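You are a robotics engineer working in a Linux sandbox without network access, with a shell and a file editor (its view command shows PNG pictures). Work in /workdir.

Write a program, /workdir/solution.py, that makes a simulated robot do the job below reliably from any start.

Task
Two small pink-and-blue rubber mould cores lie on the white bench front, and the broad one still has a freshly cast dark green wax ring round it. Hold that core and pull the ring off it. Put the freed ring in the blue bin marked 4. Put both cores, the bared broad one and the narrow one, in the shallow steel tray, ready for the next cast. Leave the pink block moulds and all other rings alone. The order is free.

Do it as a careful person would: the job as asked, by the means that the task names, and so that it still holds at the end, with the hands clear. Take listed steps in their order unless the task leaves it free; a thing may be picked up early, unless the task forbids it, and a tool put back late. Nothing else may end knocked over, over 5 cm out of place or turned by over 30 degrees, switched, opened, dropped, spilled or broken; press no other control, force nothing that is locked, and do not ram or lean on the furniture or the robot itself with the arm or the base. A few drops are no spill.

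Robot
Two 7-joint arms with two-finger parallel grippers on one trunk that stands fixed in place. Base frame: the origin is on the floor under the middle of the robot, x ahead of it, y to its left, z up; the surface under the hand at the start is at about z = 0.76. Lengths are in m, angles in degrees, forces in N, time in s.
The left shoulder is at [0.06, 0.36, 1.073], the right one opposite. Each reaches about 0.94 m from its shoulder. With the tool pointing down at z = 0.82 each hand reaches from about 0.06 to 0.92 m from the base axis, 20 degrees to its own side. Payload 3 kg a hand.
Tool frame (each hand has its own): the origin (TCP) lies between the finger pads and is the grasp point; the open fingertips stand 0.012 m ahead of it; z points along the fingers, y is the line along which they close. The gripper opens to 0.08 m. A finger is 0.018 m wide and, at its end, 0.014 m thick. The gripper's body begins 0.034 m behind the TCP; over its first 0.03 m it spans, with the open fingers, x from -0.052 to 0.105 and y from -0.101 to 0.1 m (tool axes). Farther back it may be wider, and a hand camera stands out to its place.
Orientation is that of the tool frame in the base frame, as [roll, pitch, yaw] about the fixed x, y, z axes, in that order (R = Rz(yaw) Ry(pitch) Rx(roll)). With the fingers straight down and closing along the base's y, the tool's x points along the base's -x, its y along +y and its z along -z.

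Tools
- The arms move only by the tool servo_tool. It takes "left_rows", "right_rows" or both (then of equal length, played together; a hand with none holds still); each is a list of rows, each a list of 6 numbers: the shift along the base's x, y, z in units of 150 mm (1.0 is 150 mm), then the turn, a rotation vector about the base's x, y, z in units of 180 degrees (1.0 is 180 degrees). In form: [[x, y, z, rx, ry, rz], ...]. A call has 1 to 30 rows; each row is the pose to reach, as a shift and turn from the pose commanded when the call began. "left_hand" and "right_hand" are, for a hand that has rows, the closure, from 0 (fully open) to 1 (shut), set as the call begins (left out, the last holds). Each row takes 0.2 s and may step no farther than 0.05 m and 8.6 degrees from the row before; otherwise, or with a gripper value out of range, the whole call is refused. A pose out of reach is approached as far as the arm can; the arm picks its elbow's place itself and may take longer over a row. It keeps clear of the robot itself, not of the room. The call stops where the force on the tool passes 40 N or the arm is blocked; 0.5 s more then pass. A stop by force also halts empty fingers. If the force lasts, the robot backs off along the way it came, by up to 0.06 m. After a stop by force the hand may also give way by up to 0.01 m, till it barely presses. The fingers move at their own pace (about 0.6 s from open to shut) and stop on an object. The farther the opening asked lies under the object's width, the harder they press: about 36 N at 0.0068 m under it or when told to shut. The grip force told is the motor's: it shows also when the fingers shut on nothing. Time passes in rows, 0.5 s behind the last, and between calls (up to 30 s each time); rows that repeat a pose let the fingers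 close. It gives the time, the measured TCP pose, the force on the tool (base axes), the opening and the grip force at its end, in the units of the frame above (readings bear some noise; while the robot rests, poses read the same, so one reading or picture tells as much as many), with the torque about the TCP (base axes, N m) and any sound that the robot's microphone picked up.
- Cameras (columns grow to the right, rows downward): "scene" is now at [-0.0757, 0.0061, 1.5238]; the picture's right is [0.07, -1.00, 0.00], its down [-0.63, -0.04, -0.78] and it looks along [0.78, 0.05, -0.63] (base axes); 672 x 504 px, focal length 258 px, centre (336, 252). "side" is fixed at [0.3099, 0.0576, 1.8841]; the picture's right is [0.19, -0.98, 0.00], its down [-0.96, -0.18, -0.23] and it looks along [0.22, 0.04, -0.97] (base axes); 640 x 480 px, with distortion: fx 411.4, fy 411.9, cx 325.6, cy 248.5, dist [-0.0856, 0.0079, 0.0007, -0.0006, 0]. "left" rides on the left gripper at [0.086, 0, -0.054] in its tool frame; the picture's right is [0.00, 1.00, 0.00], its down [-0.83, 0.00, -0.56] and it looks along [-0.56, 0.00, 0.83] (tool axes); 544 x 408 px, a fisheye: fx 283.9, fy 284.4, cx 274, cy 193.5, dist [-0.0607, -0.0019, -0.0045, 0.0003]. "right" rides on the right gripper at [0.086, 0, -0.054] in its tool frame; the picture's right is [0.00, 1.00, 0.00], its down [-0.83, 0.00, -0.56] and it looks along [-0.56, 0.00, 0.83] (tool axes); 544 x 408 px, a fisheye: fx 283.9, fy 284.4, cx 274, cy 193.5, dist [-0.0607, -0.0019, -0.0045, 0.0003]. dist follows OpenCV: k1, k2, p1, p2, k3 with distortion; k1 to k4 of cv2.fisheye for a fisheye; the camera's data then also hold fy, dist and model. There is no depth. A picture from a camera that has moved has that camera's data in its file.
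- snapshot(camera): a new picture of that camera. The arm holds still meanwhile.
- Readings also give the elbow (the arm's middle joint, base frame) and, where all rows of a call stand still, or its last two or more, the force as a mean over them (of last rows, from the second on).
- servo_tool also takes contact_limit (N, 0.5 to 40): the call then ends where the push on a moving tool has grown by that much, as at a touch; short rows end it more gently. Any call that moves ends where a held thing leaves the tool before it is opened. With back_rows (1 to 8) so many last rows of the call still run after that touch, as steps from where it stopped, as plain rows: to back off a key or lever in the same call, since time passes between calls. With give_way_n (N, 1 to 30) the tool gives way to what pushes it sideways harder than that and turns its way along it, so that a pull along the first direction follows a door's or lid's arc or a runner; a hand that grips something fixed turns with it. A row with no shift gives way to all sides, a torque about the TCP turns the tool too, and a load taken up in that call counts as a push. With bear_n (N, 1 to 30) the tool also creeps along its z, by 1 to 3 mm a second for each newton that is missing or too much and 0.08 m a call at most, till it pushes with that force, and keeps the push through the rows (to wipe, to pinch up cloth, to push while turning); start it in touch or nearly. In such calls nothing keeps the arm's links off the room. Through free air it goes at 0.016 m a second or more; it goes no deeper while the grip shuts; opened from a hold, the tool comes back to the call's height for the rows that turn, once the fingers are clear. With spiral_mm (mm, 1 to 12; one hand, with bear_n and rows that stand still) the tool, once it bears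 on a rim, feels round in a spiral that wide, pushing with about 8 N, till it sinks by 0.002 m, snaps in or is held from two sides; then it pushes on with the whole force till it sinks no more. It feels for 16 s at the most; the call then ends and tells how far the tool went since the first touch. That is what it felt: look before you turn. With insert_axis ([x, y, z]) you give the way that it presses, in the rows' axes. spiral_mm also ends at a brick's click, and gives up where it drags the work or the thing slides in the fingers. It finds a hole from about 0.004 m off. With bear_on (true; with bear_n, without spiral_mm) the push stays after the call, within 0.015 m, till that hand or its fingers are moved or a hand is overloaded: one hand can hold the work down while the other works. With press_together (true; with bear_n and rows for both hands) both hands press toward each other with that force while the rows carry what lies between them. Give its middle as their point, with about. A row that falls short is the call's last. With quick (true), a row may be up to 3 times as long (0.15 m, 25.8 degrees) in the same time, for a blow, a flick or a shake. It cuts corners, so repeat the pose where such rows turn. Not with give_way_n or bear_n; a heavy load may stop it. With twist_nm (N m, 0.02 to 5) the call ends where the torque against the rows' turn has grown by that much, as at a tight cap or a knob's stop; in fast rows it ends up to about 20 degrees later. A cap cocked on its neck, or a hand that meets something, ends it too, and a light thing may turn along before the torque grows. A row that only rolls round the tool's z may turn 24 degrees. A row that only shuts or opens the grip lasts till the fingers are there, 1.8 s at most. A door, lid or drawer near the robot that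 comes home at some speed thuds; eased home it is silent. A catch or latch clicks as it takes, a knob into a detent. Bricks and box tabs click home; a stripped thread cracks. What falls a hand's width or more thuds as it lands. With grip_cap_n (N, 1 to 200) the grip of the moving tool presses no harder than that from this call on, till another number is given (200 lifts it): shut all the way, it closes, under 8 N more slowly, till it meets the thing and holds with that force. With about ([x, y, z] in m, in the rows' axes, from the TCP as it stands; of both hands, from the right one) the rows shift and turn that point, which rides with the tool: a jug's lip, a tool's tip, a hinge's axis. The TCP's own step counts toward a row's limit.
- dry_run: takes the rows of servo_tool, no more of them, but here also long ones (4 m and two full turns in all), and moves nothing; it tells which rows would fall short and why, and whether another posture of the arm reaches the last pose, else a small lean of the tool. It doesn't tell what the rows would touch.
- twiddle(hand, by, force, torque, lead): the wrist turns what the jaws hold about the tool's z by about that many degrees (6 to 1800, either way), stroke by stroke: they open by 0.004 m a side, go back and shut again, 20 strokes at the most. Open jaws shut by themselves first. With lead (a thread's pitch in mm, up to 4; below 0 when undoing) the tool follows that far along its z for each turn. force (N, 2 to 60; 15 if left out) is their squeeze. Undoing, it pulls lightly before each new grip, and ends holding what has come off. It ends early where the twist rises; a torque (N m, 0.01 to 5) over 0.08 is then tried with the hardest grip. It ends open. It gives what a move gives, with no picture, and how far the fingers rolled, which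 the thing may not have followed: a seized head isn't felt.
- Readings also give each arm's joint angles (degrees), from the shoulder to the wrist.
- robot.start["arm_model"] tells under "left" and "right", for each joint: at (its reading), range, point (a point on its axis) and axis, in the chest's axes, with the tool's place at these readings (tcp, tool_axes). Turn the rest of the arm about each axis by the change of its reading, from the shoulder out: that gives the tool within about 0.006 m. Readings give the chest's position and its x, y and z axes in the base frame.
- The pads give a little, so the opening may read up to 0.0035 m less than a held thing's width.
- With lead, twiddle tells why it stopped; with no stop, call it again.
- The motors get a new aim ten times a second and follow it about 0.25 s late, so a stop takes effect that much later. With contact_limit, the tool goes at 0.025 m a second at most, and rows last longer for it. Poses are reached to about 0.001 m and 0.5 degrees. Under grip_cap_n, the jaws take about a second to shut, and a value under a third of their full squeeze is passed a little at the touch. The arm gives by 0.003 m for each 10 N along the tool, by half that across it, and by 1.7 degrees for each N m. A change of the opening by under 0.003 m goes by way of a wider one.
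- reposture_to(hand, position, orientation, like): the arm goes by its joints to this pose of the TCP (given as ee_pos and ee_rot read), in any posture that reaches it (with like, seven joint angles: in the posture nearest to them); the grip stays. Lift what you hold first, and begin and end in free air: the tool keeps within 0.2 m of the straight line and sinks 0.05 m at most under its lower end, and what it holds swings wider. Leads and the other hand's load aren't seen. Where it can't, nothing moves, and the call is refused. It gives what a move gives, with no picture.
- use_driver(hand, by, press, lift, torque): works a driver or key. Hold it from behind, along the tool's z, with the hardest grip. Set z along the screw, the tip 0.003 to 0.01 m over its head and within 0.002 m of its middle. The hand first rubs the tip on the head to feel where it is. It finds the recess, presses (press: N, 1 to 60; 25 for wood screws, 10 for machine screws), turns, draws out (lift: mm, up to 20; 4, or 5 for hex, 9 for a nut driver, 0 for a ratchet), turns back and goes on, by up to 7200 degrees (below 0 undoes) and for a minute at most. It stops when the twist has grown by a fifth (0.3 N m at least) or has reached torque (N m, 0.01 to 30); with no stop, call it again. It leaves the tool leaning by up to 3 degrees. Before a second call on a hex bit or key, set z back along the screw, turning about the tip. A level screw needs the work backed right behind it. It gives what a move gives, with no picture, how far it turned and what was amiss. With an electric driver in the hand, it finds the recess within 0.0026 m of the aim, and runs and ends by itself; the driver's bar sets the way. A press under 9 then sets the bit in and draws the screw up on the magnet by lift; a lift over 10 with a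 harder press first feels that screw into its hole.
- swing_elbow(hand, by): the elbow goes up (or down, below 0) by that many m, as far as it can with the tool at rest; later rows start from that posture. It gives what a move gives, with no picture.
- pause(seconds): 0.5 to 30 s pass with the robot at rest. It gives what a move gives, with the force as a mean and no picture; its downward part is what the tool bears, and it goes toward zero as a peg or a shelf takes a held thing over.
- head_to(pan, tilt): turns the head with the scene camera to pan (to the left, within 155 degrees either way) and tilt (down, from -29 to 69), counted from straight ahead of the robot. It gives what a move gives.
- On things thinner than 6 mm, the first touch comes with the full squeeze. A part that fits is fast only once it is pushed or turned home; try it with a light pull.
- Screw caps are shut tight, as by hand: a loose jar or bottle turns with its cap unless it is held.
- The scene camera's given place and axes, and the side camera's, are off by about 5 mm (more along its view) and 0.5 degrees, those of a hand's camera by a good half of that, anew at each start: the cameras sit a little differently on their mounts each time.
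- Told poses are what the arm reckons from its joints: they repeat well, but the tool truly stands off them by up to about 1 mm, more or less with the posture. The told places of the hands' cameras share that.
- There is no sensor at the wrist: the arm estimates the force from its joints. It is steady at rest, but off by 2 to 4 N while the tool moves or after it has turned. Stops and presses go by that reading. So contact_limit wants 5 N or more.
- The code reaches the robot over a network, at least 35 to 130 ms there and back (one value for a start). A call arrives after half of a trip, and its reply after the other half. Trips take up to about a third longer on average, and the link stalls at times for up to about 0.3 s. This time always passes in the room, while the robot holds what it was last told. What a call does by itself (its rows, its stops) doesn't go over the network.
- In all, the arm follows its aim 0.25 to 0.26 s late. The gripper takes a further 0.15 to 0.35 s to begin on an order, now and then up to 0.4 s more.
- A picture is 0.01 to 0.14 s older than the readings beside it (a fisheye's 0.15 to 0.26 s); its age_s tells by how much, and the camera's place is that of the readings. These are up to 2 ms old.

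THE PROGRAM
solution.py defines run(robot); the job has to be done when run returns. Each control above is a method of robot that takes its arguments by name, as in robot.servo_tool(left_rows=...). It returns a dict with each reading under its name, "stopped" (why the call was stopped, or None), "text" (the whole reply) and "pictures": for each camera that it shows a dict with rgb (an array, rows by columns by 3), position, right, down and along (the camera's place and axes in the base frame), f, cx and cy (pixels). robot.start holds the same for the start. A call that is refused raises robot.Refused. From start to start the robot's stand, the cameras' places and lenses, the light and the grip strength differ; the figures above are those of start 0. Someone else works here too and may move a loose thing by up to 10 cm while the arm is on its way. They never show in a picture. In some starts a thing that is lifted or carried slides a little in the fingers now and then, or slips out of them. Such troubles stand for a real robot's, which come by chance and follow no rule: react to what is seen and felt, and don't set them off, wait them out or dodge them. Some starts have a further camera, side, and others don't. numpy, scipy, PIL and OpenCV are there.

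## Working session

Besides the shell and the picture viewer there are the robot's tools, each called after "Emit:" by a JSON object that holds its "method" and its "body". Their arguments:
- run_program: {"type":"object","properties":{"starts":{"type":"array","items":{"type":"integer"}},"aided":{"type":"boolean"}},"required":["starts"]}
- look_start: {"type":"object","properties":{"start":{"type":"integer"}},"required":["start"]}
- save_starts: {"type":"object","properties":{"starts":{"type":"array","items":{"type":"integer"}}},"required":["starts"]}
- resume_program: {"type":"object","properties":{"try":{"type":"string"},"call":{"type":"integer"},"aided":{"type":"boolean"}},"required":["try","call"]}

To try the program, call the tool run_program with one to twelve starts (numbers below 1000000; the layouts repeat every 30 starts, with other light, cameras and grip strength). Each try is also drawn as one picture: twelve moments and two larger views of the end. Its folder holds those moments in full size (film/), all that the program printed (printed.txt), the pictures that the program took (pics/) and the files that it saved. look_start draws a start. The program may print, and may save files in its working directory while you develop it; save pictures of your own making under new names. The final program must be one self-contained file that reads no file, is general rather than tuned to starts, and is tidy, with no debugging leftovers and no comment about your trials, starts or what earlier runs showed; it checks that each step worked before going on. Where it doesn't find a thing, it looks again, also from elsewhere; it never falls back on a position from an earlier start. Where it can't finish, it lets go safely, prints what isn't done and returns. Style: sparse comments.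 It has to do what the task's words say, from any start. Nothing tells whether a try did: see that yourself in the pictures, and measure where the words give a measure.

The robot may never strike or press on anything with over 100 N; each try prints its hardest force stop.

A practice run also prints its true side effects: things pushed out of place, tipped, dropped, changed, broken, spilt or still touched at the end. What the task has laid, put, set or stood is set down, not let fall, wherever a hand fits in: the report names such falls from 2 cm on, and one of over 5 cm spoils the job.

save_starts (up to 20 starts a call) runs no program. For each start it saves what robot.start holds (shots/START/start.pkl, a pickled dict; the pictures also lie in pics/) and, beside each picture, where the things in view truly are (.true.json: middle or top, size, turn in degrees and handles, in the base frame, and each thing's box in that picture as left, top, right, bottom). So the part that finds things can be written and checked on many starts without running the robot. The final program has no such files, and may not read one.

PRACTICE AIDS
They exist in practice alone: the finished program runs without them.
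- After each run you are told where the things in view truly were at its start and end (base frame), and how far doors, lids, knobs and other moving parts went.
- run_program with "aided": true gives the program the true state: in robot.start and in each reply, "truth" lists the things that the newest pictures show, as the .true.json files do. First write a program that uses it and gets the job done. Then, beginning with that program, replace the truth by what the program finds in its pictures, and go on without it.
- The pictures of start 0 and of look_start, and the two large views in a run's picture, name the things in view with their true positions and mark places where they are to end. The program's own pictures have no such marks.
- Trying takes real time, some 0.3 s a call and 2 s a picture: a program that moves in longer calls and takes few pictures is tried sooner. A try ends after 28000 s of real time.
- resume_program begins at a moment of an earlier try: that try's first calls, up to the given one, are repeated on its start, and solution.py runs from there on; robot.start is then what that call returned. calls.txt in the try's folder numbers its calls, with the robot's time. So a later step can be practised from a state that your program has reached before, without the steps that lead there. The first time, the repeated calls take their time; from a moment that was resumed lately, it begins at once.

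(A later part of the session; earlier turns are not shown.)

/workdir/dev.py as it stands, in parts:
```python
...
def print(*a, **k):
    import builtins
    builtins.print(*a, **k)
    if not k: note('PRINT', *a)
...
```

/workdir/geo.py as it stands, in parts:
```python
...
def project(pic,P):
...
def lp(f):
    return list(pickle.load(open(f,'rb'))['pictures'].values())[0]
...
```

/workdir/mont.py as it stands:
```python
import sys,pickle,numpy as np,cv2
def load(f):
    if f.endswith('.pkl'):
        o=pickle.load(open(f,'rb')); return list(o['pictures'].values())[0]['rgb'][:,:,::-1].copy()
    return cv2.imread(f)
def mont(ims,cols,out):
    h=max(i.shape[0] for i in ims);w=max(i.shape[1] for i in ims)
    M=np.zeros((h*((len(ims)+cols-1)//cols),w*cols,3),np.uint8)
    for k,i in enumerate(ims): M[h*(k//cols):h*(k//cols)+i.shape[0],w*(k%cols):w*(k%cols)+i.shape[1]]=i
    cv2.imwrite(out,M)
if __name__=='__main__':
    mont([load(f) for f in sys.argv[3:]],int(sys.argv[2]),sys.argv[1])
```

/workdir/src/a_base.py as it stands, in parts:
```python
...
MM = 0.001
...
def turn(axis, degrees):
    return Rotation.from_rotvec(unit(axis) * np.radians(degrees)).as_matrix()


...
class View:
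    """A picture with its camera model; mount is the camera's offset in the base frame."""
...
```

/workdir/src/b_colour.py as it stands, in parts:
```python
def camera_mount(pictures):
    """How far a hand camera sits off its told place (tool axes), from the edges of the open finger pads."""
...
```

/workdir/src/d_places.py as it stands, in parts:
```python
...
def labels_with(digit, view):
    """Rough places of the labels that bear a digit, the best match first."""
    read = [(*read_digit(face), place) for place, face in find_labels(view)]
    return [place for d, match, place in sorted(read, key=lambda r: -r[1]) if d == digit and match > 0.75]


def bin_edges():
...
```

Emit:
{"method": "run_program", "body": {"starts": [0,2], "aided": true}}

```text
start 0: the program crashed; ended at 61 s after 51 calls; force stops 0; side effects: core is still touched; picture: runs/006_start0/film.png
truly, at the start (base frame, m): broad mould core middle [0.398, 0.008, 0.769], turned 22.0 degrees; freshly cast wax ring middle [0.402, 0.024, 0.772], turned 22.0 degrees; parts bin marked four top [0.78, -0.008, 0.864], turned -100.0 degrees; steel ring tray top [0.39, 0.22, 0.763], turned -90.0 degrees; narrow mould core middle [0.462, -0.074, 0.766], turned -79.0 degrees; start key middle [0.726, -0.303, 0.989], slid to -0.0 (shut 0.0, open 0.002); stop key middle [0.706, -0.325, 0.989], slid to -0.0 (shut 0.0, open 0.002); back key middle [0.686, -0.347, 0.989], slid to -0.0 (shut 0.0, open 0.002); temp plus key middle [0.721, -0.299, 0.963], slid to -0.0 (shut 0.0, open 0.002); temp minus key middle [0.702, -0.321, 0.963], slid to -0.0 (shut 0.0, open 0.002); fan key middle [0.667, -0.368, 0.989], slid to -0.0 (shut 0.0, open 0.002); time plus key middle [0.682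, -0.343, 0.963], slid to -0.0 (shut 0.0, open 0.002); emergency stop middle [0.605, -0.437, 1.057], slid to 0.0 (shut 0.0, open 0.007); heat key middle [0.647, -0.39, 0.989], slid to -0.0 (shut 0.0, open 0.002); first program key middle [0.717, -0.295, 0.936], slid to -0.0 (shut 0.0, open 0.002); time minus key middle [0.662, -0.365, 0.963], slid to -0.0 (shut 0.0, open 0.002)
truly, at the end (base frame, m): broad mould core middle [0.417, -0.108, 0.902], turned 81.0 degrees; freshly cast wax ring middle [0.697, -0.02, 0.888], turned 171.0 degrees; parts bin marked four top [0.78, -0.008, 0.864], turned -100.0 degrees; steel ring tray top [0.39, 0.22, 0.763], turned -90.0 degrees; narrow mould core middle [0.462, -0.074, 0.766], turned -79.0 degrees; wax ring middle [0.73, 0.02, 0.868], turned -20.0 degrees; wax ring middle [0.748, -0.001, 0.869], turned -45.0 degrees; wax ring middle [0.749, -0.023, 0.868], turned 6.0 degrees; wax ring middle [0.758, 0.024, 0.868], turned -66.0 degrees; parts bin middle [0.78, -0.008, 0.913], turned -100.0 degrees; wax ring middle [0.776, 0.003, 0.868], turned -60.0 degrees; wax ring middle [0.781, -0.012, 0.872], turned -179.0 degrees; wax ring middle [0.781, -0.025, 0.874], turned 164.0 degrees; talc pouch middle [0.424, -0.196, 0.778]; wax ring middle [0.788, -0.027, 0.877], turned 46.0 degrees; wax ring middle [0.746, -0.126, 0.876], turned -178.0 degrees
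truly, parts that move: start key slides from 0 (shut) to 2 (open) mm: -0 at the start, -0 to -0 on the way, -0 at the end; stop key slides from 0 (shut) to 2 (open) mm: -0 at the start, -0 to -0 on the way, -0 at the end; back key slides from 0 (shut) to 2 (open) mm: -0 at the start, -0 to -0 on the way, -0 at the end; temp plus key slides from 0 (shut) to 2 (open) mm: -0 at the start, -0 to -0 on the way, -0 at the end; temp minus key slides from 0 (shut) to 2 (open) mm: -0 at the start, -0 to -0 on the way, -0 at the end; fan key slides from 0 (shut) to 2 (open) mm: -0 at the start, -0 to -0 on the way, -0 at the end; time plus key slides from 0 (shut) to 2 (open) mm: -0 at the start, -0 to -0 on the way, -0 at the end; emergency stop slides from 0 (shut) to 7 (open) mm: 0 at the start, 0 to 0 on the way, 0 at the end
Traceback (most recent call last):
  File "solution.py", line 731, in run
    try: _run(Logger(robot))
         ~~~~^^^^^^^^^^^^^^^
  File "solution.py", line 676, in run
    A.move('left', (foot + Rb @ [-0.07, 0, 0.16], Rb @ turn(Y, -12) @ DOWN)); A.look('left')
    ~~~~~~^^^^^^^^^^^^^^^^^^^^^^^^^^^^^^^^^^^^^^^^^^^^^^^^^^^^^^^^^^^^^^^^^^
  File "solution.py", line 615, in move
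    raise Trouble(f"the {hand} arm fell short")
<run_path>.Trouble: the left arm fell short

start 2: the program crashed; ended at 9 s after 6 calls; force stops 0; side effects: none; picture: runs/006_start2/film.png
truly, at the start (base frame, m): broad mould core middle [0.498, -0.042, 0.769], turned 22.0 degrees; freshly cast wax ring middle [0.502, -0.026, 0.772], turned 22.0 degrees; parts bin marked four top [0.88, -0.059, 0.864], turned -100.0 degrees; steel ring tray top [0.49, 0.17, 0.763], turned -90.0 degrees; narrow mould core middle [0.562, -0.124, 0.766], turned -79.0 degrees; emergency stop middle [0.705, -0.487, 1.057], slid to 0.0 (shut 0.0, open 0.007); heat key middle [0.747, -0.441, 0.989], slid to -0.0 (shut 0.0, open 0.002); fan key middle [0.766, -0.419, 0.989], slid to -0.0 (shut 0.0, open 0.002); back key middle [0.786, -0.397, 0.989], slid to -0.0 (shut 0.0, open 0.002); stop key middle [0.806, -0.375, 0.989], slid to -0.0 (shut 0.0, open 0.002); power switch middle [0.695, -0.478, 0.964], turned to 90.0 degrees (shut 0.0, open 90.0); zero key middle [0.742, -0.437, 0.963], slid to -0.0 (shut 0.0, open 0.002); time minus key middle [0.762, -0.415, 0.963], slid to -0.0 (shut 0.0, open 0.002); start key middle [0.826, -0.353, 0.989], slid to -0.0 (shut 0.0, open 0.002); time plus key middle [0.782, -0.393, 0.963], slid to -0.0 (shut 0.0, open 0.002); temp minus key middle [0.802, -0.371, 0.963], slid to -0.0 (shut 0.0, open 0.002)
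truly, at the end (base frame, m): broad mould core middle [0.498, -0.042, 0.769], turned 22.0 degrees; freshly cast wax ring middle [0.502, -0.026, 0.772], turned 22.0 degrees; parts bin marked four top [0.88, -0.059, 0.864], turned -100.0 degrees; steel ring tray top [0.49, 0.17, 0.763], turned -90.0 degrees; narrow mould core middle [0.562, -0.124, 0.766], turned -79.0 degrees; parts bin middle [0.88, -0.058, 0.913], turned -100.0 degrees; wax ring middle [0.83, -0.03, 0.868], turned -20.0 degrees; wax ring middle [0.848, -0.051, 0.869], turned -45.0 degrees; wax ring middle [0.858, -0.026, 0.868], turned -66.0 degrees; wax ring middle [0.849, -0.073, 0.868], turned 6.0 degrees; wax ring middle [0.876, -0.047, 0.868], turned -60.0 degrees; wax ring middle [0.881, -0.075, 0.874], turned 164.0 degrees; wax ring middle [0.881, -0.062, 0.872], turned -179.0 degrees; wax ring middle [0.888, -0.077, 0.877], turned 46.0 degrees; wax ring middle [0.875, 0.044, 0.875], turned -117.0 degrees; wax ring middle [0.845, -0.177, 0.876], turned -178.0 degrees
truly, parts that move: emergency stop slides from 0 (shut) to 7 (open) mm: 0 at the start, 0 to 0 on the way, 0 at the end; heat key slides from 0 (shut) to 2 (open) mm: -0 at the start, -0 to -0 on the way, -0 at the end; fan key slides from 0 (shut) to 2 (open) mm: -0 at the start, -0 to -0 on the way, -0 at the end; back key slides from 0 (shut) to 2 (open) mm: -0 at the start, -0 to -0 on the way, -0 at the end; stop key slides from 0 (shut) to 2 (open) mm: -0 at the start, -0 to -0 on the way, -0 at the end; power switch turns from 0 (shut) to 90 (open) degrees: 90 at the start, 90 to 90 on the way, 90 at the end; zero key slides from 0 (shut) to 2 (open) mm: -0 at the start, -0 to -0 on the way, -0 at the end; time minus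 key slides from 0 (shut) to 2 (open) mm: -0 at the start, -0 to -0 on the way, -0 at the end
Traceback (most recent call last):
  File "solution.py", line 731, in run
    try: _run(Logger(robot))
         ~~~~^^^^^^^^^^^^^^^
  File "solution.py", line 641, in run
    A.move('left', (foot + Rb @ [-0.07, 0, 0.16], Rb @ turn(Y, -12) @ DOWN)); A.look('left')
    ~~~~~~^^^^^^^^^^^^^^^^^^^^^^^^^^^^^^^^^^^^^^^^^^^^^^^^^^^^^^^^^^^^^^^^^^
  File "solution.py", line 615, in move
    raise Trouble(f"the {hand} arm fell short")
<run_path>.Trouble: the left arm fell short
```

```bash
cd /workdir && cut -c1-900 runs/006_start0/log.txt; tail -3 runs/006_start2/log.txt; ls runs/006_start0/*.pkl | xargs -n1 basename | tr '\n' ' '; python3 -c "
import pickle
o=pickle.load(open('shots/0/start.pkl','rb'))
m=o['arm_model']
print(m if len(str(m))<2500 else str(m)[:2500])"
```

```text
      T broad mould core [0.398, 0.008, 0.769] 22.0 74 [0.759, 0.779]
      T freshly cast wax ring [0.402, 0.024, 0.772] 22.0 74 [0.759, 0.784]
      T narrow mould core [0.462, -0.074, 0.766] -79.0 0 [0.76, 0.772]
  #1 servo r 11 t 2.8 [0.36, -0.3593, 1.0493] [180, 0, 180] F [-0.1, 0.0, 1.1] w 0.08 0.08 q [6, -46, -6, 162, -4, 64, 4] 
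  #2 servo l 7 t 4.8 [0.5756, 0.0999, 1.0302] [180, 35, 170] F [-0.8, -1.7, 2.3] w 0.08 0.08 q [2, -1, 22, 137, -40, 12, 51] 
  #3 snap left
  #4 servo l 5 t 6.6 [0.551, -0.0395, 1.0297] [180, 35, 170] F [1.1, -1.4, 0.4] w 0.08 0.08 q [12, 9, 28, 123, -52, 26, 71] 
  #5 snap left
  #6 servo l 6 t 8.4 [0.7108, 0.004, 1.0198] [-180, 12, 170] F [-0.3, -1.4, 0.4] w 0.08 0.08 q [6, 35, 30, 84, -26, 55, 33] 
  #7 snap left
  #8 servo l 14 t 11.9 [0.3605, 0.3605, 1.0501] [-180, 0, 180] F [-0.4, -0.9, 1.5] w 0.08 0.08 q [-15, -47, 14, 162, 12, 65, -10] 
  #9 servo r 10 t 14.4 [0.3977, -0.053, 0.8691] [-180, 0, 180] F [-1.2, -0.3, 0.5] w 0.08 0.08 q [21, 7, 20, 146, -5, 28, 46] 
{'stopped': None, 'text': 'every row is in reach', 'every row is in reach': '', 'truth': [{'name': 'broad mould core', 'centre': [0.398, 0.008, 0.769], 'size': [0.012, 0.018, 0.032], 'yaw': 22.0, 'tilt': 74, 'foot_top_z': [0.759, 0.779]}, {'name': 'freshly cast wax ring', 'centre': [0.402, 0.024, 0.772], 'size': [0.023, 0.053, 0.011], 'yaw': 22.0, 'tilt': 74, 'foot_top_z': [0.759, 0.784]}, {'name': 'parts bin marked four', 'top': [0.78, -0.008, 0.864], 'size': [0.113, 0.176], 'yaw': -100.0}, {'name': 'steel ring tray', 'top': [0.39, 0.22, 0.763], 'size': [0.153, 0.103], 'yaw': -90.0}, {'name': 'narrow mould core', 'centre': [0.462, -0.074, 0.766], 'size': [0.015, 0.032, 0.012], 'yaw': -79.0, 'tilt': 0, 'foot_top_z': [0.76, 0.772]}, {'name': 'core mould', 'centre': [0.464, 0.067, 0.789], 'size': [0.041, 0.046, 0.058], 'yaw': -121.0, 'tilt': 0, 'foot_top_z': [0.76, 0.818]}, {'name': 'talc 
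{'stopped': None, 'text': 'right hand would fall short: row 7, 8 (row 7: joint 7 at its end (1 is at the shoulder); short by 0.015 m and 24.0 degrees; another posture of the arm reaches the last pose)', 'right hand would fall short': 'row 7, 8 (row 7: joint 7 at its end (1 is at the shoulder); short by 0.015 m and 24.0 degrees; another posture of the arm reaches the last pose)', 'truth': [{'name': 'broad mould core', 'centre': [0.398, 0.008, 0.769], 'size': [0.012, 0.018, 0.032], 'yaw': 22.0, 'tilt': 74, 'foot_top_z': [0.759, 0.779]}, {'name': 'freshly cast wax ring', 'centre': [0.402, 0.024, 0.772], 'size': [0.023, 0.053, 0.011], 'yaw': 22.0, 'tilt': 74, 'foot_top_z': [0.759, 0.784]}, {'name': 'parts bin marked four', 'top': [0.78, -0.008, 0.864], 'size': [0.113, 0.176], 'yaw': -100.0}, {'name': 'steel ring tray', 'top': [0.39, 0.22, 0.763], 'size': [0.153, 0.103], 'yaw': -90.0}, {'name
  #12 servo r 4 t 15.9 [0.3981, -0.0517, 0.7785] [180, 0, -180] F [-0.1, 1.9, 0.3] w 0.08 0.0304 q [27, 22, 12, 143, -18, 15, 55] 
  #13 servo r 20 t 18.4 [0.3983, -0.052, 0.7724] [180, 0, 180] F [1.3, -1.0, 1.0] w 0.08 0.0304 q [27, 23, 12, 143, -18, 14, 56] stopped in row 9 (right hand): the force on the tool changed by as much as was asked; the commanded pose now lies on the row's line, as far along as the tool got
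  #14 servo r 1 t 19.1 [0.3982, -0.0521, 0.7724] [180, 0, 180] F [1.5, -0.8, 1.5] w 0.08 0.0304 q [27, 23, 12, 143, -18, 14, 56] 
  #15 servo r 3 t 20.3 [0.3982, -0.0521, 0.8122] [180, 0, 180] F [-1.0, -0.7, 0.3] w 0.08 0.0304 q [24, 16, 16, 145, -14, 20, 52] 
  #16 servo r 4 t 21.6 [0.3887, 0.0052, 0.8081] [-180, 0, -158] F [-0.3, -2.1, 1.4] w 0.08 0.0363 q [26, 22, 20, 138, -19, 23, 39] 
  #17 snap right
  #18 servo r 10 t 24.3 [0.3898, 0.0035, 0.7731] [-180, 0, -158] F [0.2, 1.2, 0.3] w 0.08 0.0363 q [28, 27, 16, 136, -22, 19, 42] 
  #19 servo r 1 t 25.4 [0.3898, 0.0035, 0.7731] [-180, 0, -158] F [0.2, 1.1, 0.2] w 0.08 0.0173 q [28, 27, 16, 136, -22, 19, 42] 
  #20 servo r 2 t 26.4 [0.3894, 0.0036, 0.803] [-180, 0, -158] F [2.7, 1.1, -0.3] w 0.08 0.0173 q [26, 22, 19, 138, -19, 22, 40] 
      T broad mould core [0.398, 0.007, 0.8] -3.0 75 [0.789, 0.811]
      T freshly cast wax ring [0.403, 0.023, 0.801] -3.0 75 [0.786, 0.816]
  #21 snap right
  #22 servo r 12 t 29.4 [0.408, -0.0321, 0.9047] [125, -4, -174] F [0.8, 3.0, 0.6] w 0.08 0.0173 q [-1, 7, 32, 145, 87, 47, -49] 
      T broad mould core [0.417, -0.028, 0.902] 81.0 87 [0.89, 0.914]
      T freshly cast wax ring [0.427, -0.02, 0.913] 81.0 87 [0.885, 0.94]
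  #23 snap right
  #24 servo l 19 t 33.8 [0.4599, 0.038, 0.9536] [169, 64, 73] F [-0.9, -3.9, 1.5] w 0.0297 0.0173 q [59, 7, -36, 141, 93, 62, -148] 
  #25 snap left
  #26 servo l 2 t 34.9 [0.4291, 0.0203, 0.944] [170, 64, 74] F [0.5, -5.4, 1.4] w 0.0297 0.0173 q [61, 5, -33, 144, 97, 59, -149] 
  #27 snap left
  #28 servo l 4 t 36.3 [0.4267, -0.0063, 0.9328] [169, 64, 73] F [-0.9, -0.8, 2.2] w 0.0297 0.0173 q [62, 9, -31, 142, 101, 59, -151] 
  #29 snap left
  #30 servo l 1 t 37.7 [0.4269, -0.0065, 0.9333] [169, 64, 73] F [-1.4, -0.5, 2.3] w 0.0044 0.0173 q [62, 9, -31, 142, 101, 59, -150] 
  #31 servo l 10 t 40.3 [0.4519, -0.0099, 0.9349] [169, 64, 73] F [-1.1, -3.6, 1.4] w 0.0044 0.0173 q [61, 12, -31, 138, 100, 60, -149]  pop
      T freshly cast wax ring [0.452, -0.024, 0.914] 81.0 87 [0.886, 0.942]
  #32 snap left
  #33 servo l 3 t 41.5 [0.4552, 0.0351, 0.9564] [169, 64, 73] F [-0.8, -6.0, 1.4] w 0.0044 0.0173 q [58, 6, -33, 142, 93, 61, -147] 
      T freshly cast wax ring [0.455, 0.021, 0.935] 81.0 86 [0.907, 0.963]
  #34 snap left
  #35 servo r 4 t 43.0 [0.4076, -0.1118, 0.9053] [125, -4, -173] F [0.2, 2.0, -1.1] w 0.0044 0.0173 q [-6, 2, 26, 151, 80, 54, -51] 
      T broad mould core [0.416, -0.108, 0.903] 81.0 87 [0.891, 0.914]
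  #36 snap right
  #37 servo l 13 t 46.3 [0.5052, 0.0352, 0.9598] [180, 45, 170] F [-1.5, -1.3, -0.1] w 0.0044 0.0173 q [105, 31, -63, 119, 165, -11, -121] 
      T freshly cast wax ring [0.511, 0.034, 0.935] 172.0 90 [0.906, 0.964]
  #38 snap left
  #39 servo l 4 t 47.8 [0.6185, -0.0037, 0.9599] [-180, 45, 170] F [-1.4, -2.2, 1.3] w 0.0044 0.0173 q [65, 35, -25, 94, 143, -20, -110] 
      T freshly cast wax ring [0.624, -0.005, 0.935] 172.0 91 [0.906, 0.965]
  #40 snap left
  #41 servo l 18 t 52.0 [0.701, -0.0205, 0.9549] [-180, 45, 170] F [0.4, 0.4, -0.7] w 0.0044 0.0173 q [42, 48, -4, 66, 142, -30, -122] 
      T freshly cast wax ring [0.706, -0.022, 0.931] 172.0 91 [0.901, 0.96]
  #42 snap left
  #43 servo l 10 t 54.6 [0.7018, -0.0197, 0.9201] [-180, 45, 170] F [0.3, -0.2, 0.8] w 0.0044 0.0173 q [44, 51, -6, 68, 140, -27, -118] 
      T freshly cast wax ring [0.707, -0.021, 0.896] 172.0 91 [0.867, 0.925]
  #44 snap left
  #45 servo l 14 t 57.4 [0.7022, -0.0197, 0.9156] [-180, 45, 170] F [0.4, -0.9, 0.3] w 0.0044 0.0173 q [44, 51, -6, 68, 140, -26, -117] stopped in row 11 (left hand): the force on the tool changed by as much as was asked; the commanded pose now lies on the row's line, as far along as the tool got
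      T freshly cast wax ring [0.708, -0.021, 0.891] 172.0 91 [0.862, 0.92]
  #46 snap left
  #47 servo l 1 t 58.6 [0.7023, -0.0197, 0.9156] [-180, 45, 170] F [0.3, -0.9, 0.0] w 0.0202 0.0173 q [44, 51, -6, 68, 140, -26, -117] 
      T freshly cast wax ring [0.697, -0.02, 0.888] 171.0 90 [0.86, 0.915]
  #48 snap left
  #49 servo l 3 t 59.8 [0.6601, -0.0124, 0.9572] [-180, 45, 170] F [0.2, -0.1, -0.8] w 0.0202 0.0173 q [51, 40, -11, 83, 138, -25, -112] 
  #50 snap left
  #51 servo l 6 t 60.9 [0.6684, -0.0099, 0.9675] [180, 40, 170] F [-0.1, 0.6, -0.6] w 0.0202 0.0173 q [45, 43, -8, 71, 155, -33, -132] 
Traceback (most recent call last):
  File "solution.py", line 731, in run
    try: _run(Logger(robot))
         ~~~~^^^^^^^^^^^^^^^
  File "solution.py", line 676, in run
    A.move('left', (foot + Rb @ [-0.07, 0, 0.16], Rb @ turn(Y, -12) @ DOWN)); A.look('left')
    ~~~~~~^^^^^^^^^^^^^^^^^^^^^^^^^^^^^^^^^^^^^^^^^^^^^^^^^^^^^^^^^^^^^^^^^^
  File "solution.py", line 615, in move
    raise Trouble(f"the {hand} arm fell short")
<run_path>.Trouble: the left arm fell short

    raise Trouble(f"the {hand} arm fell short")
<run_path>.Trouble: the left arm fell short

p003.pkl p005.pkl p007.pkl p017.pkl p021.pkl p023.pkl p025.pkl p027.pkl p029.pkl p032.pkl p034.pkl p036.pkl p038.pkl p040.pkl p042.pkl p044.pkl p046.pkl p048.pkl p050.pkl {'left': {'at': [5.77, -14.08, 7.78, 115.27, 1.94, 78.73, 12.98], 'range': [[-164.0, 164.0], [-99.0, 99.0], [-164.0, 164.0], [6.0, 174.0], [-164.0, 164.0], [-33.0, 179.0], [-209.0, 119.0]], 'point': [[0.06, 0.36, 0.0], [0.06, 0.36, 0.0], [-0.0165, 0.3677, 0.3065], [0.0613, 0.3486, 0.3264], [0.4434, 0.2579, 0.3319], [0.4434, 0.2579, 0.3319], [0.5291, 0.2382, 0.2249]], 'axis': [[0.0, 0.0, -1.0], [0.1006, 0.9949, 0.0], [0.242, -0.0245, -0.97], [0.2304,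 0.9725, 0.0329], [-0.9557, 0.2197, 0.1961], [0.224, 0.9746, -0.0002], [0.0007, 0.0, 1.0]], 'slides': [False, False, False, False, False, False, False], 'tcp': [0.529, 0.2382, 0.1249], 'tool_axes': [[-1.0, -0.0005, 0.0007], [-0.0005, 1.0, 0.0], [-0.0007, 0.0, -1.0]]}, 'right': {'at': [15.25, 7.21, 5.68, 86.48, -0.68, 86.35, 20.98], 'range': [[-164.0, 164.0], [-99.0, 99.0], [-164.0, 164.0], [6.0, 174.0], [-164.0, 164.0], [-33.0, 179.0], [-209.0, 119.0]], 'point': [[0.06, -0.36, 0.0], [0.06, -0.36, 0.0], [0.0983, -0.3496, 0.3135], [0.1747, -0.3203, 0.3032], [0.5379, -0.1824, 0.361], [0.5379, -0.1824, 0.361], [0.6201, -0.1509, 0.254]], 'axis': [[0.0, 0.0, 1.0], [-0.2631, 0.9648, 0.0], [0.1211, 0.033, 0.9921], [-0.3565, 0.9342, 0.0124], [0.9321, 0.3566, -0.0638], [-0.3573, 0.934, 0.0006], [-0.0003, 0.0005, -1.0]], 'slides': [False, False, False, False, False, False, False], 'tcp': [0.62, -0.1509, 0.154], 'tool_axes': [[-1.0, 0.0008, 0.0003], [0.0008, 1.0, 0.0005], [-0.0003, 0.0005, -1.0]]}}
```

```bash
cd /workdir && grep '#6' runs/006_start2/log.txt; python3 mont.py v/a.png 3 runs/006_start0/p0{03,07,21,25,27,29,34,40,42,46,48,50}.pkl
```

```text
  #6 servo l 6 t 8.8 [0.7938, -0.051, 1.0208] [-180, 14, 170] F [-0.2, -1.3, -1.0] w 0.08 0.08 q [27, 66, 11, 26, -15, 76, 23] 
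```

View /workdir/v/a.png

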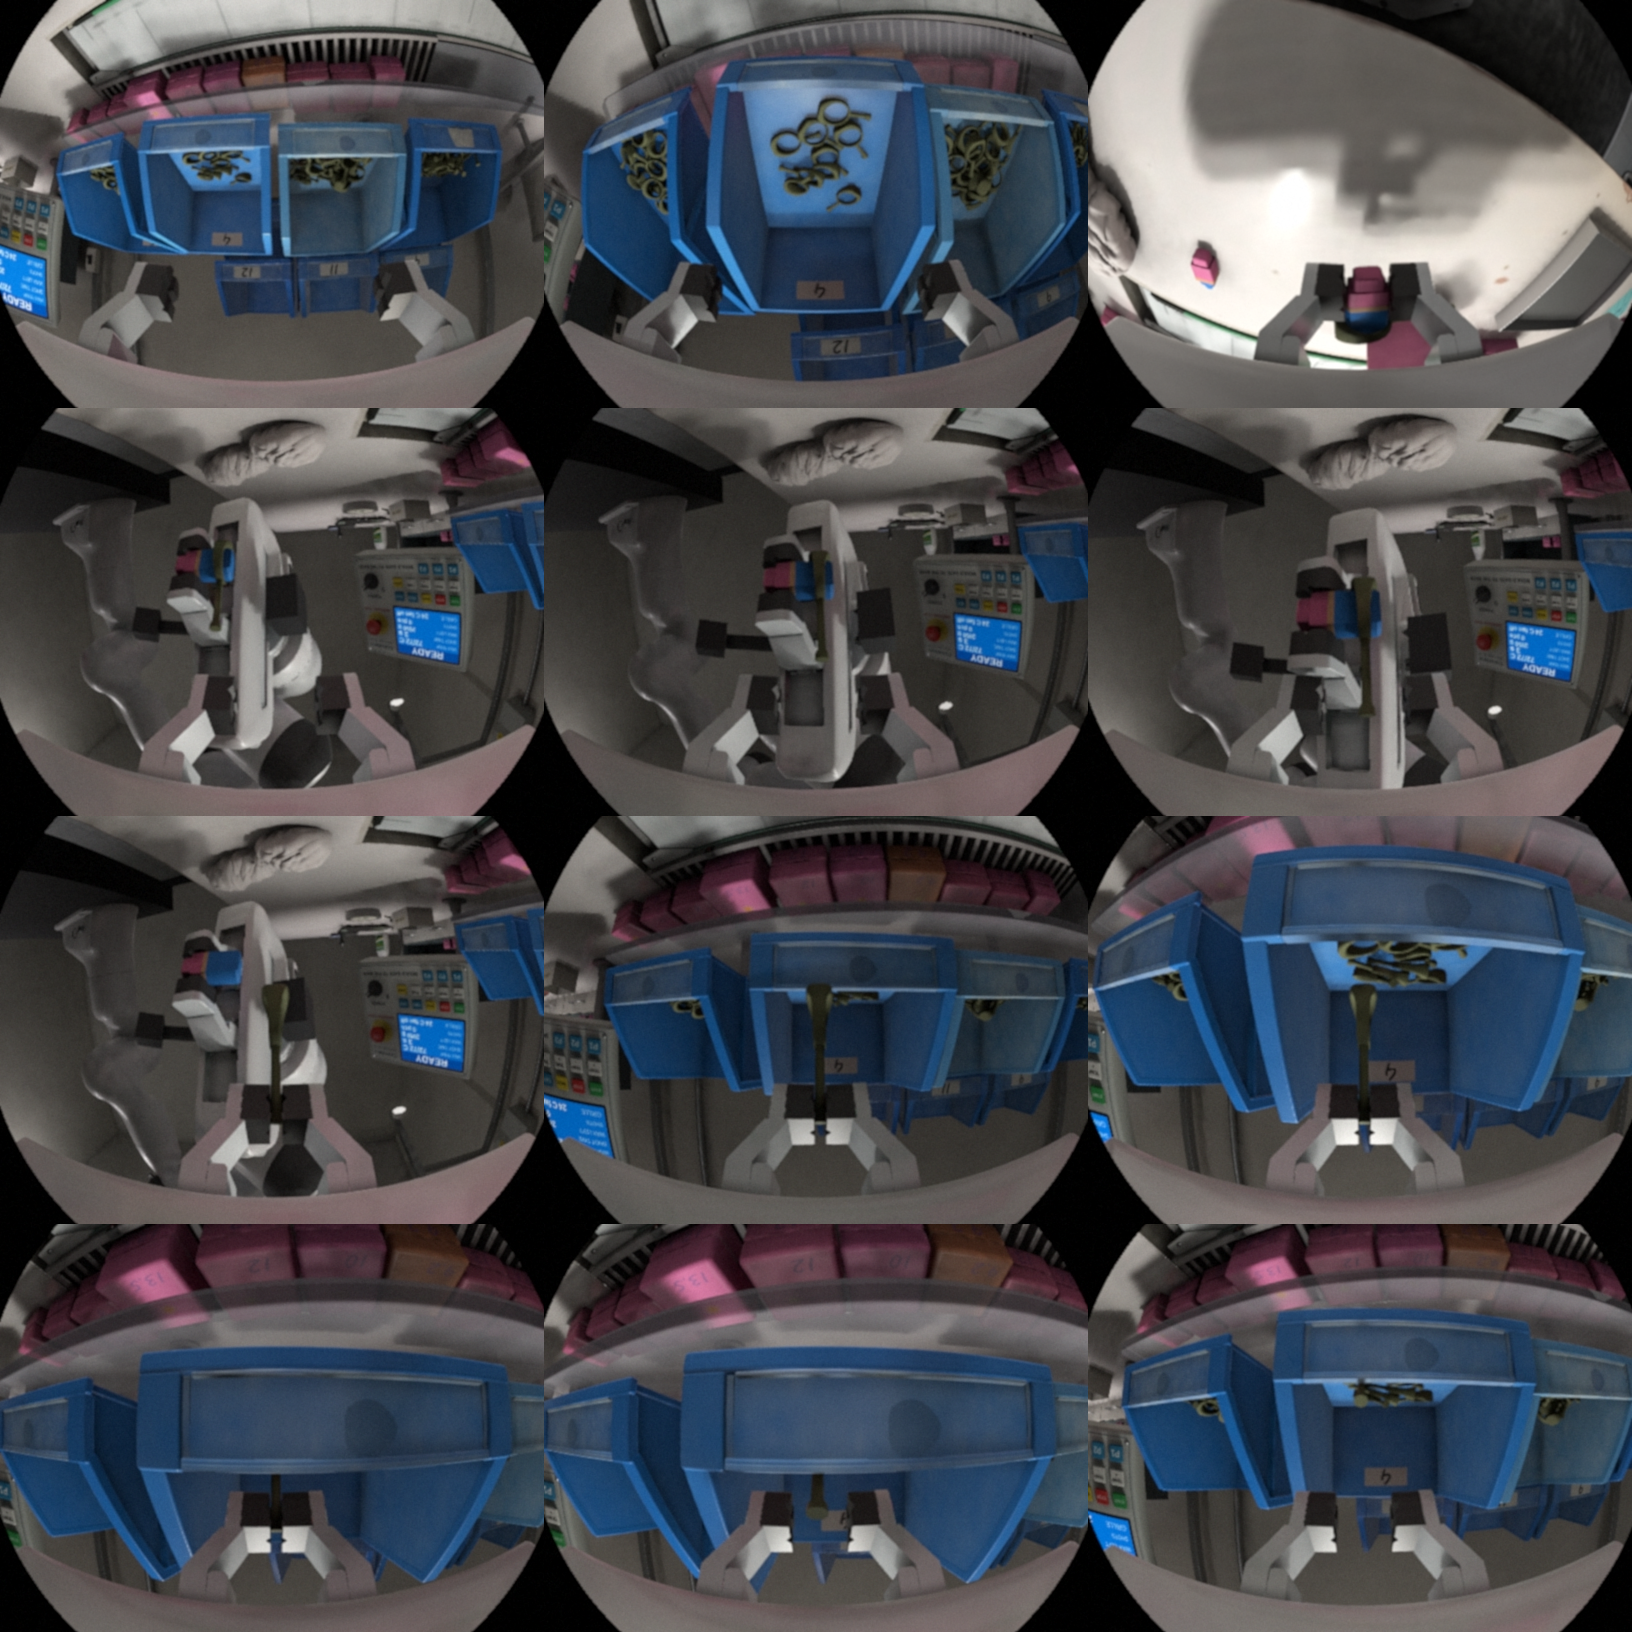

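```bash
cd /workdir && cat > t_bin.py <<'E'
exec(''.join(open(f'src/{n}.py').read() for n in ['a_base','b_colour','c_things','d_places']))
import pickle,time
from geo import lp
from mont import mont
CA=np.array([[0,1,0],[-0.8268,0,-0.5625],[-0.5625,0,0.8268]])
D=[];Rb=turn(Z,-10)
for s in [1,2,3,4,5,6,8,9]:
  T={t['name']:t for n in ['scene','lc2'] for t in pickle.load(open(f'runs/005_start{s}/{n}.pkl','rb'))['truth'] if 'top' in t}
  foot=np.array(T['parts bin marked four']['top'])-4*MM*Z
  for h in 'lr':
    L=lambda n:lp(f'runs/005_start{s}/{h}{n}.pkl')
    m=camera_mount([L('b0')])
    def V(n): p=L(n);return View(p,View(p).axes.T@CA@m)
    vs=[V(n) for n in ['c0','c1','c2']+(['c3'] if h=='l' else [])]
    D.append((foot,vs))
    print(s,h,[(Rb.T@(l[0]-foot)*1000).round() for v in vs if (l:=labels_with(4,v))])
pickle.dump([(f,[(v.rgb.astype(np.uint8),v.origin,v.axes,v.focal,v.centre,v.lens) for v in vs]) for f,vs in D],open('/tmp/bin.pkl','wb'))
a,b=bin_edges()
ims=[]
for foot,vs in D[4:5]:
  for v in vs[1:3]:
    im=cv2.resize(np.clip(v.rgb[...,::-1]*1.3,0,255).astype(np.uint8),None,fx=3.5,fy=3.5,interpolation=cv2.INTER_CUBIC)
    for p,q in zip(a,b):
        for u in v.project(foot+np.linspace(p,q,16)@Rb.T): cv2.circle(im,tuple(((u+.5)*3.5).astype(int)),1,(0,0,255),-1)
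    c=(v.project(foot+[0,0,.05])*3.5).astype(int);ims.append(im[c[1]-450:c[1]+400,c[0]-400:c[0]+400])
mont(ims,2,'v/a.png')
E
python3 t_bin.py
```

```text
1 l [array([124.,  -2.,  75.]), array([103.,  -1.,  81.]), array([90., -3., 85.])]
1 r [array([137.,  -2.,  72.]), array([95., -1., 85.]), array([92.,  3., 86.])]
2 l [array([142.,   5.,  71.]), array([102.,  -1.,  83.]), array([94., -1., 85.])]
2 r [array([130.,   4.,  69.]), array([93.,  1., 80.]), array([89.,  1., 80.])]
3 l [array([124.,   6.,  75.]), array([107.,  -0.,  82.]), array([95., -1., 81.])]
3 r [array([123.,   8.,  74.]), array([94.,  3., 86.]), array([91.,  3., 86.])]
4 l [array([117.,   1.,  76.]), array([98., -0., 85.]), array([90., -2., 86.])]
4 r [array([128.,   4.,  68.]), array([96.,  1., 79.]), array([89.,  2., 85.])]
5 l [array([104.,  -0.,  74.]), array([104.,  -3.,  80.]), array([91., -3., 81.])]
5 r [array([119.,   4.,  75.]), array([97.,  1., 83.]), array([99.,  1., 84.])]
6 l [array([129.,  -1.,  73.]), array([102.,  -1.,  85.]), array([93., -2., 85.])]
6 r [array([133.,  -1.,  68.]), array([92., -0., 83.]), array([88., -1., 83.])]
8 l [array([123.,   5.,  73.]), array([105.,  -2.,  82.]), array([93.,  1., 83.])]
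8 r [array([129.,   4.,  73.]), array([95.,  0., 85.]), array([90., -3., 83.])]
9 l [array([122.,   1.,  73.]), array([104.,  -2.,  83.]), array([93., -1., 84.])]
9 r [array([126.,   3.,  70.]), array([91.,  1., 84.]), array([88.,  1., 85.])]
```

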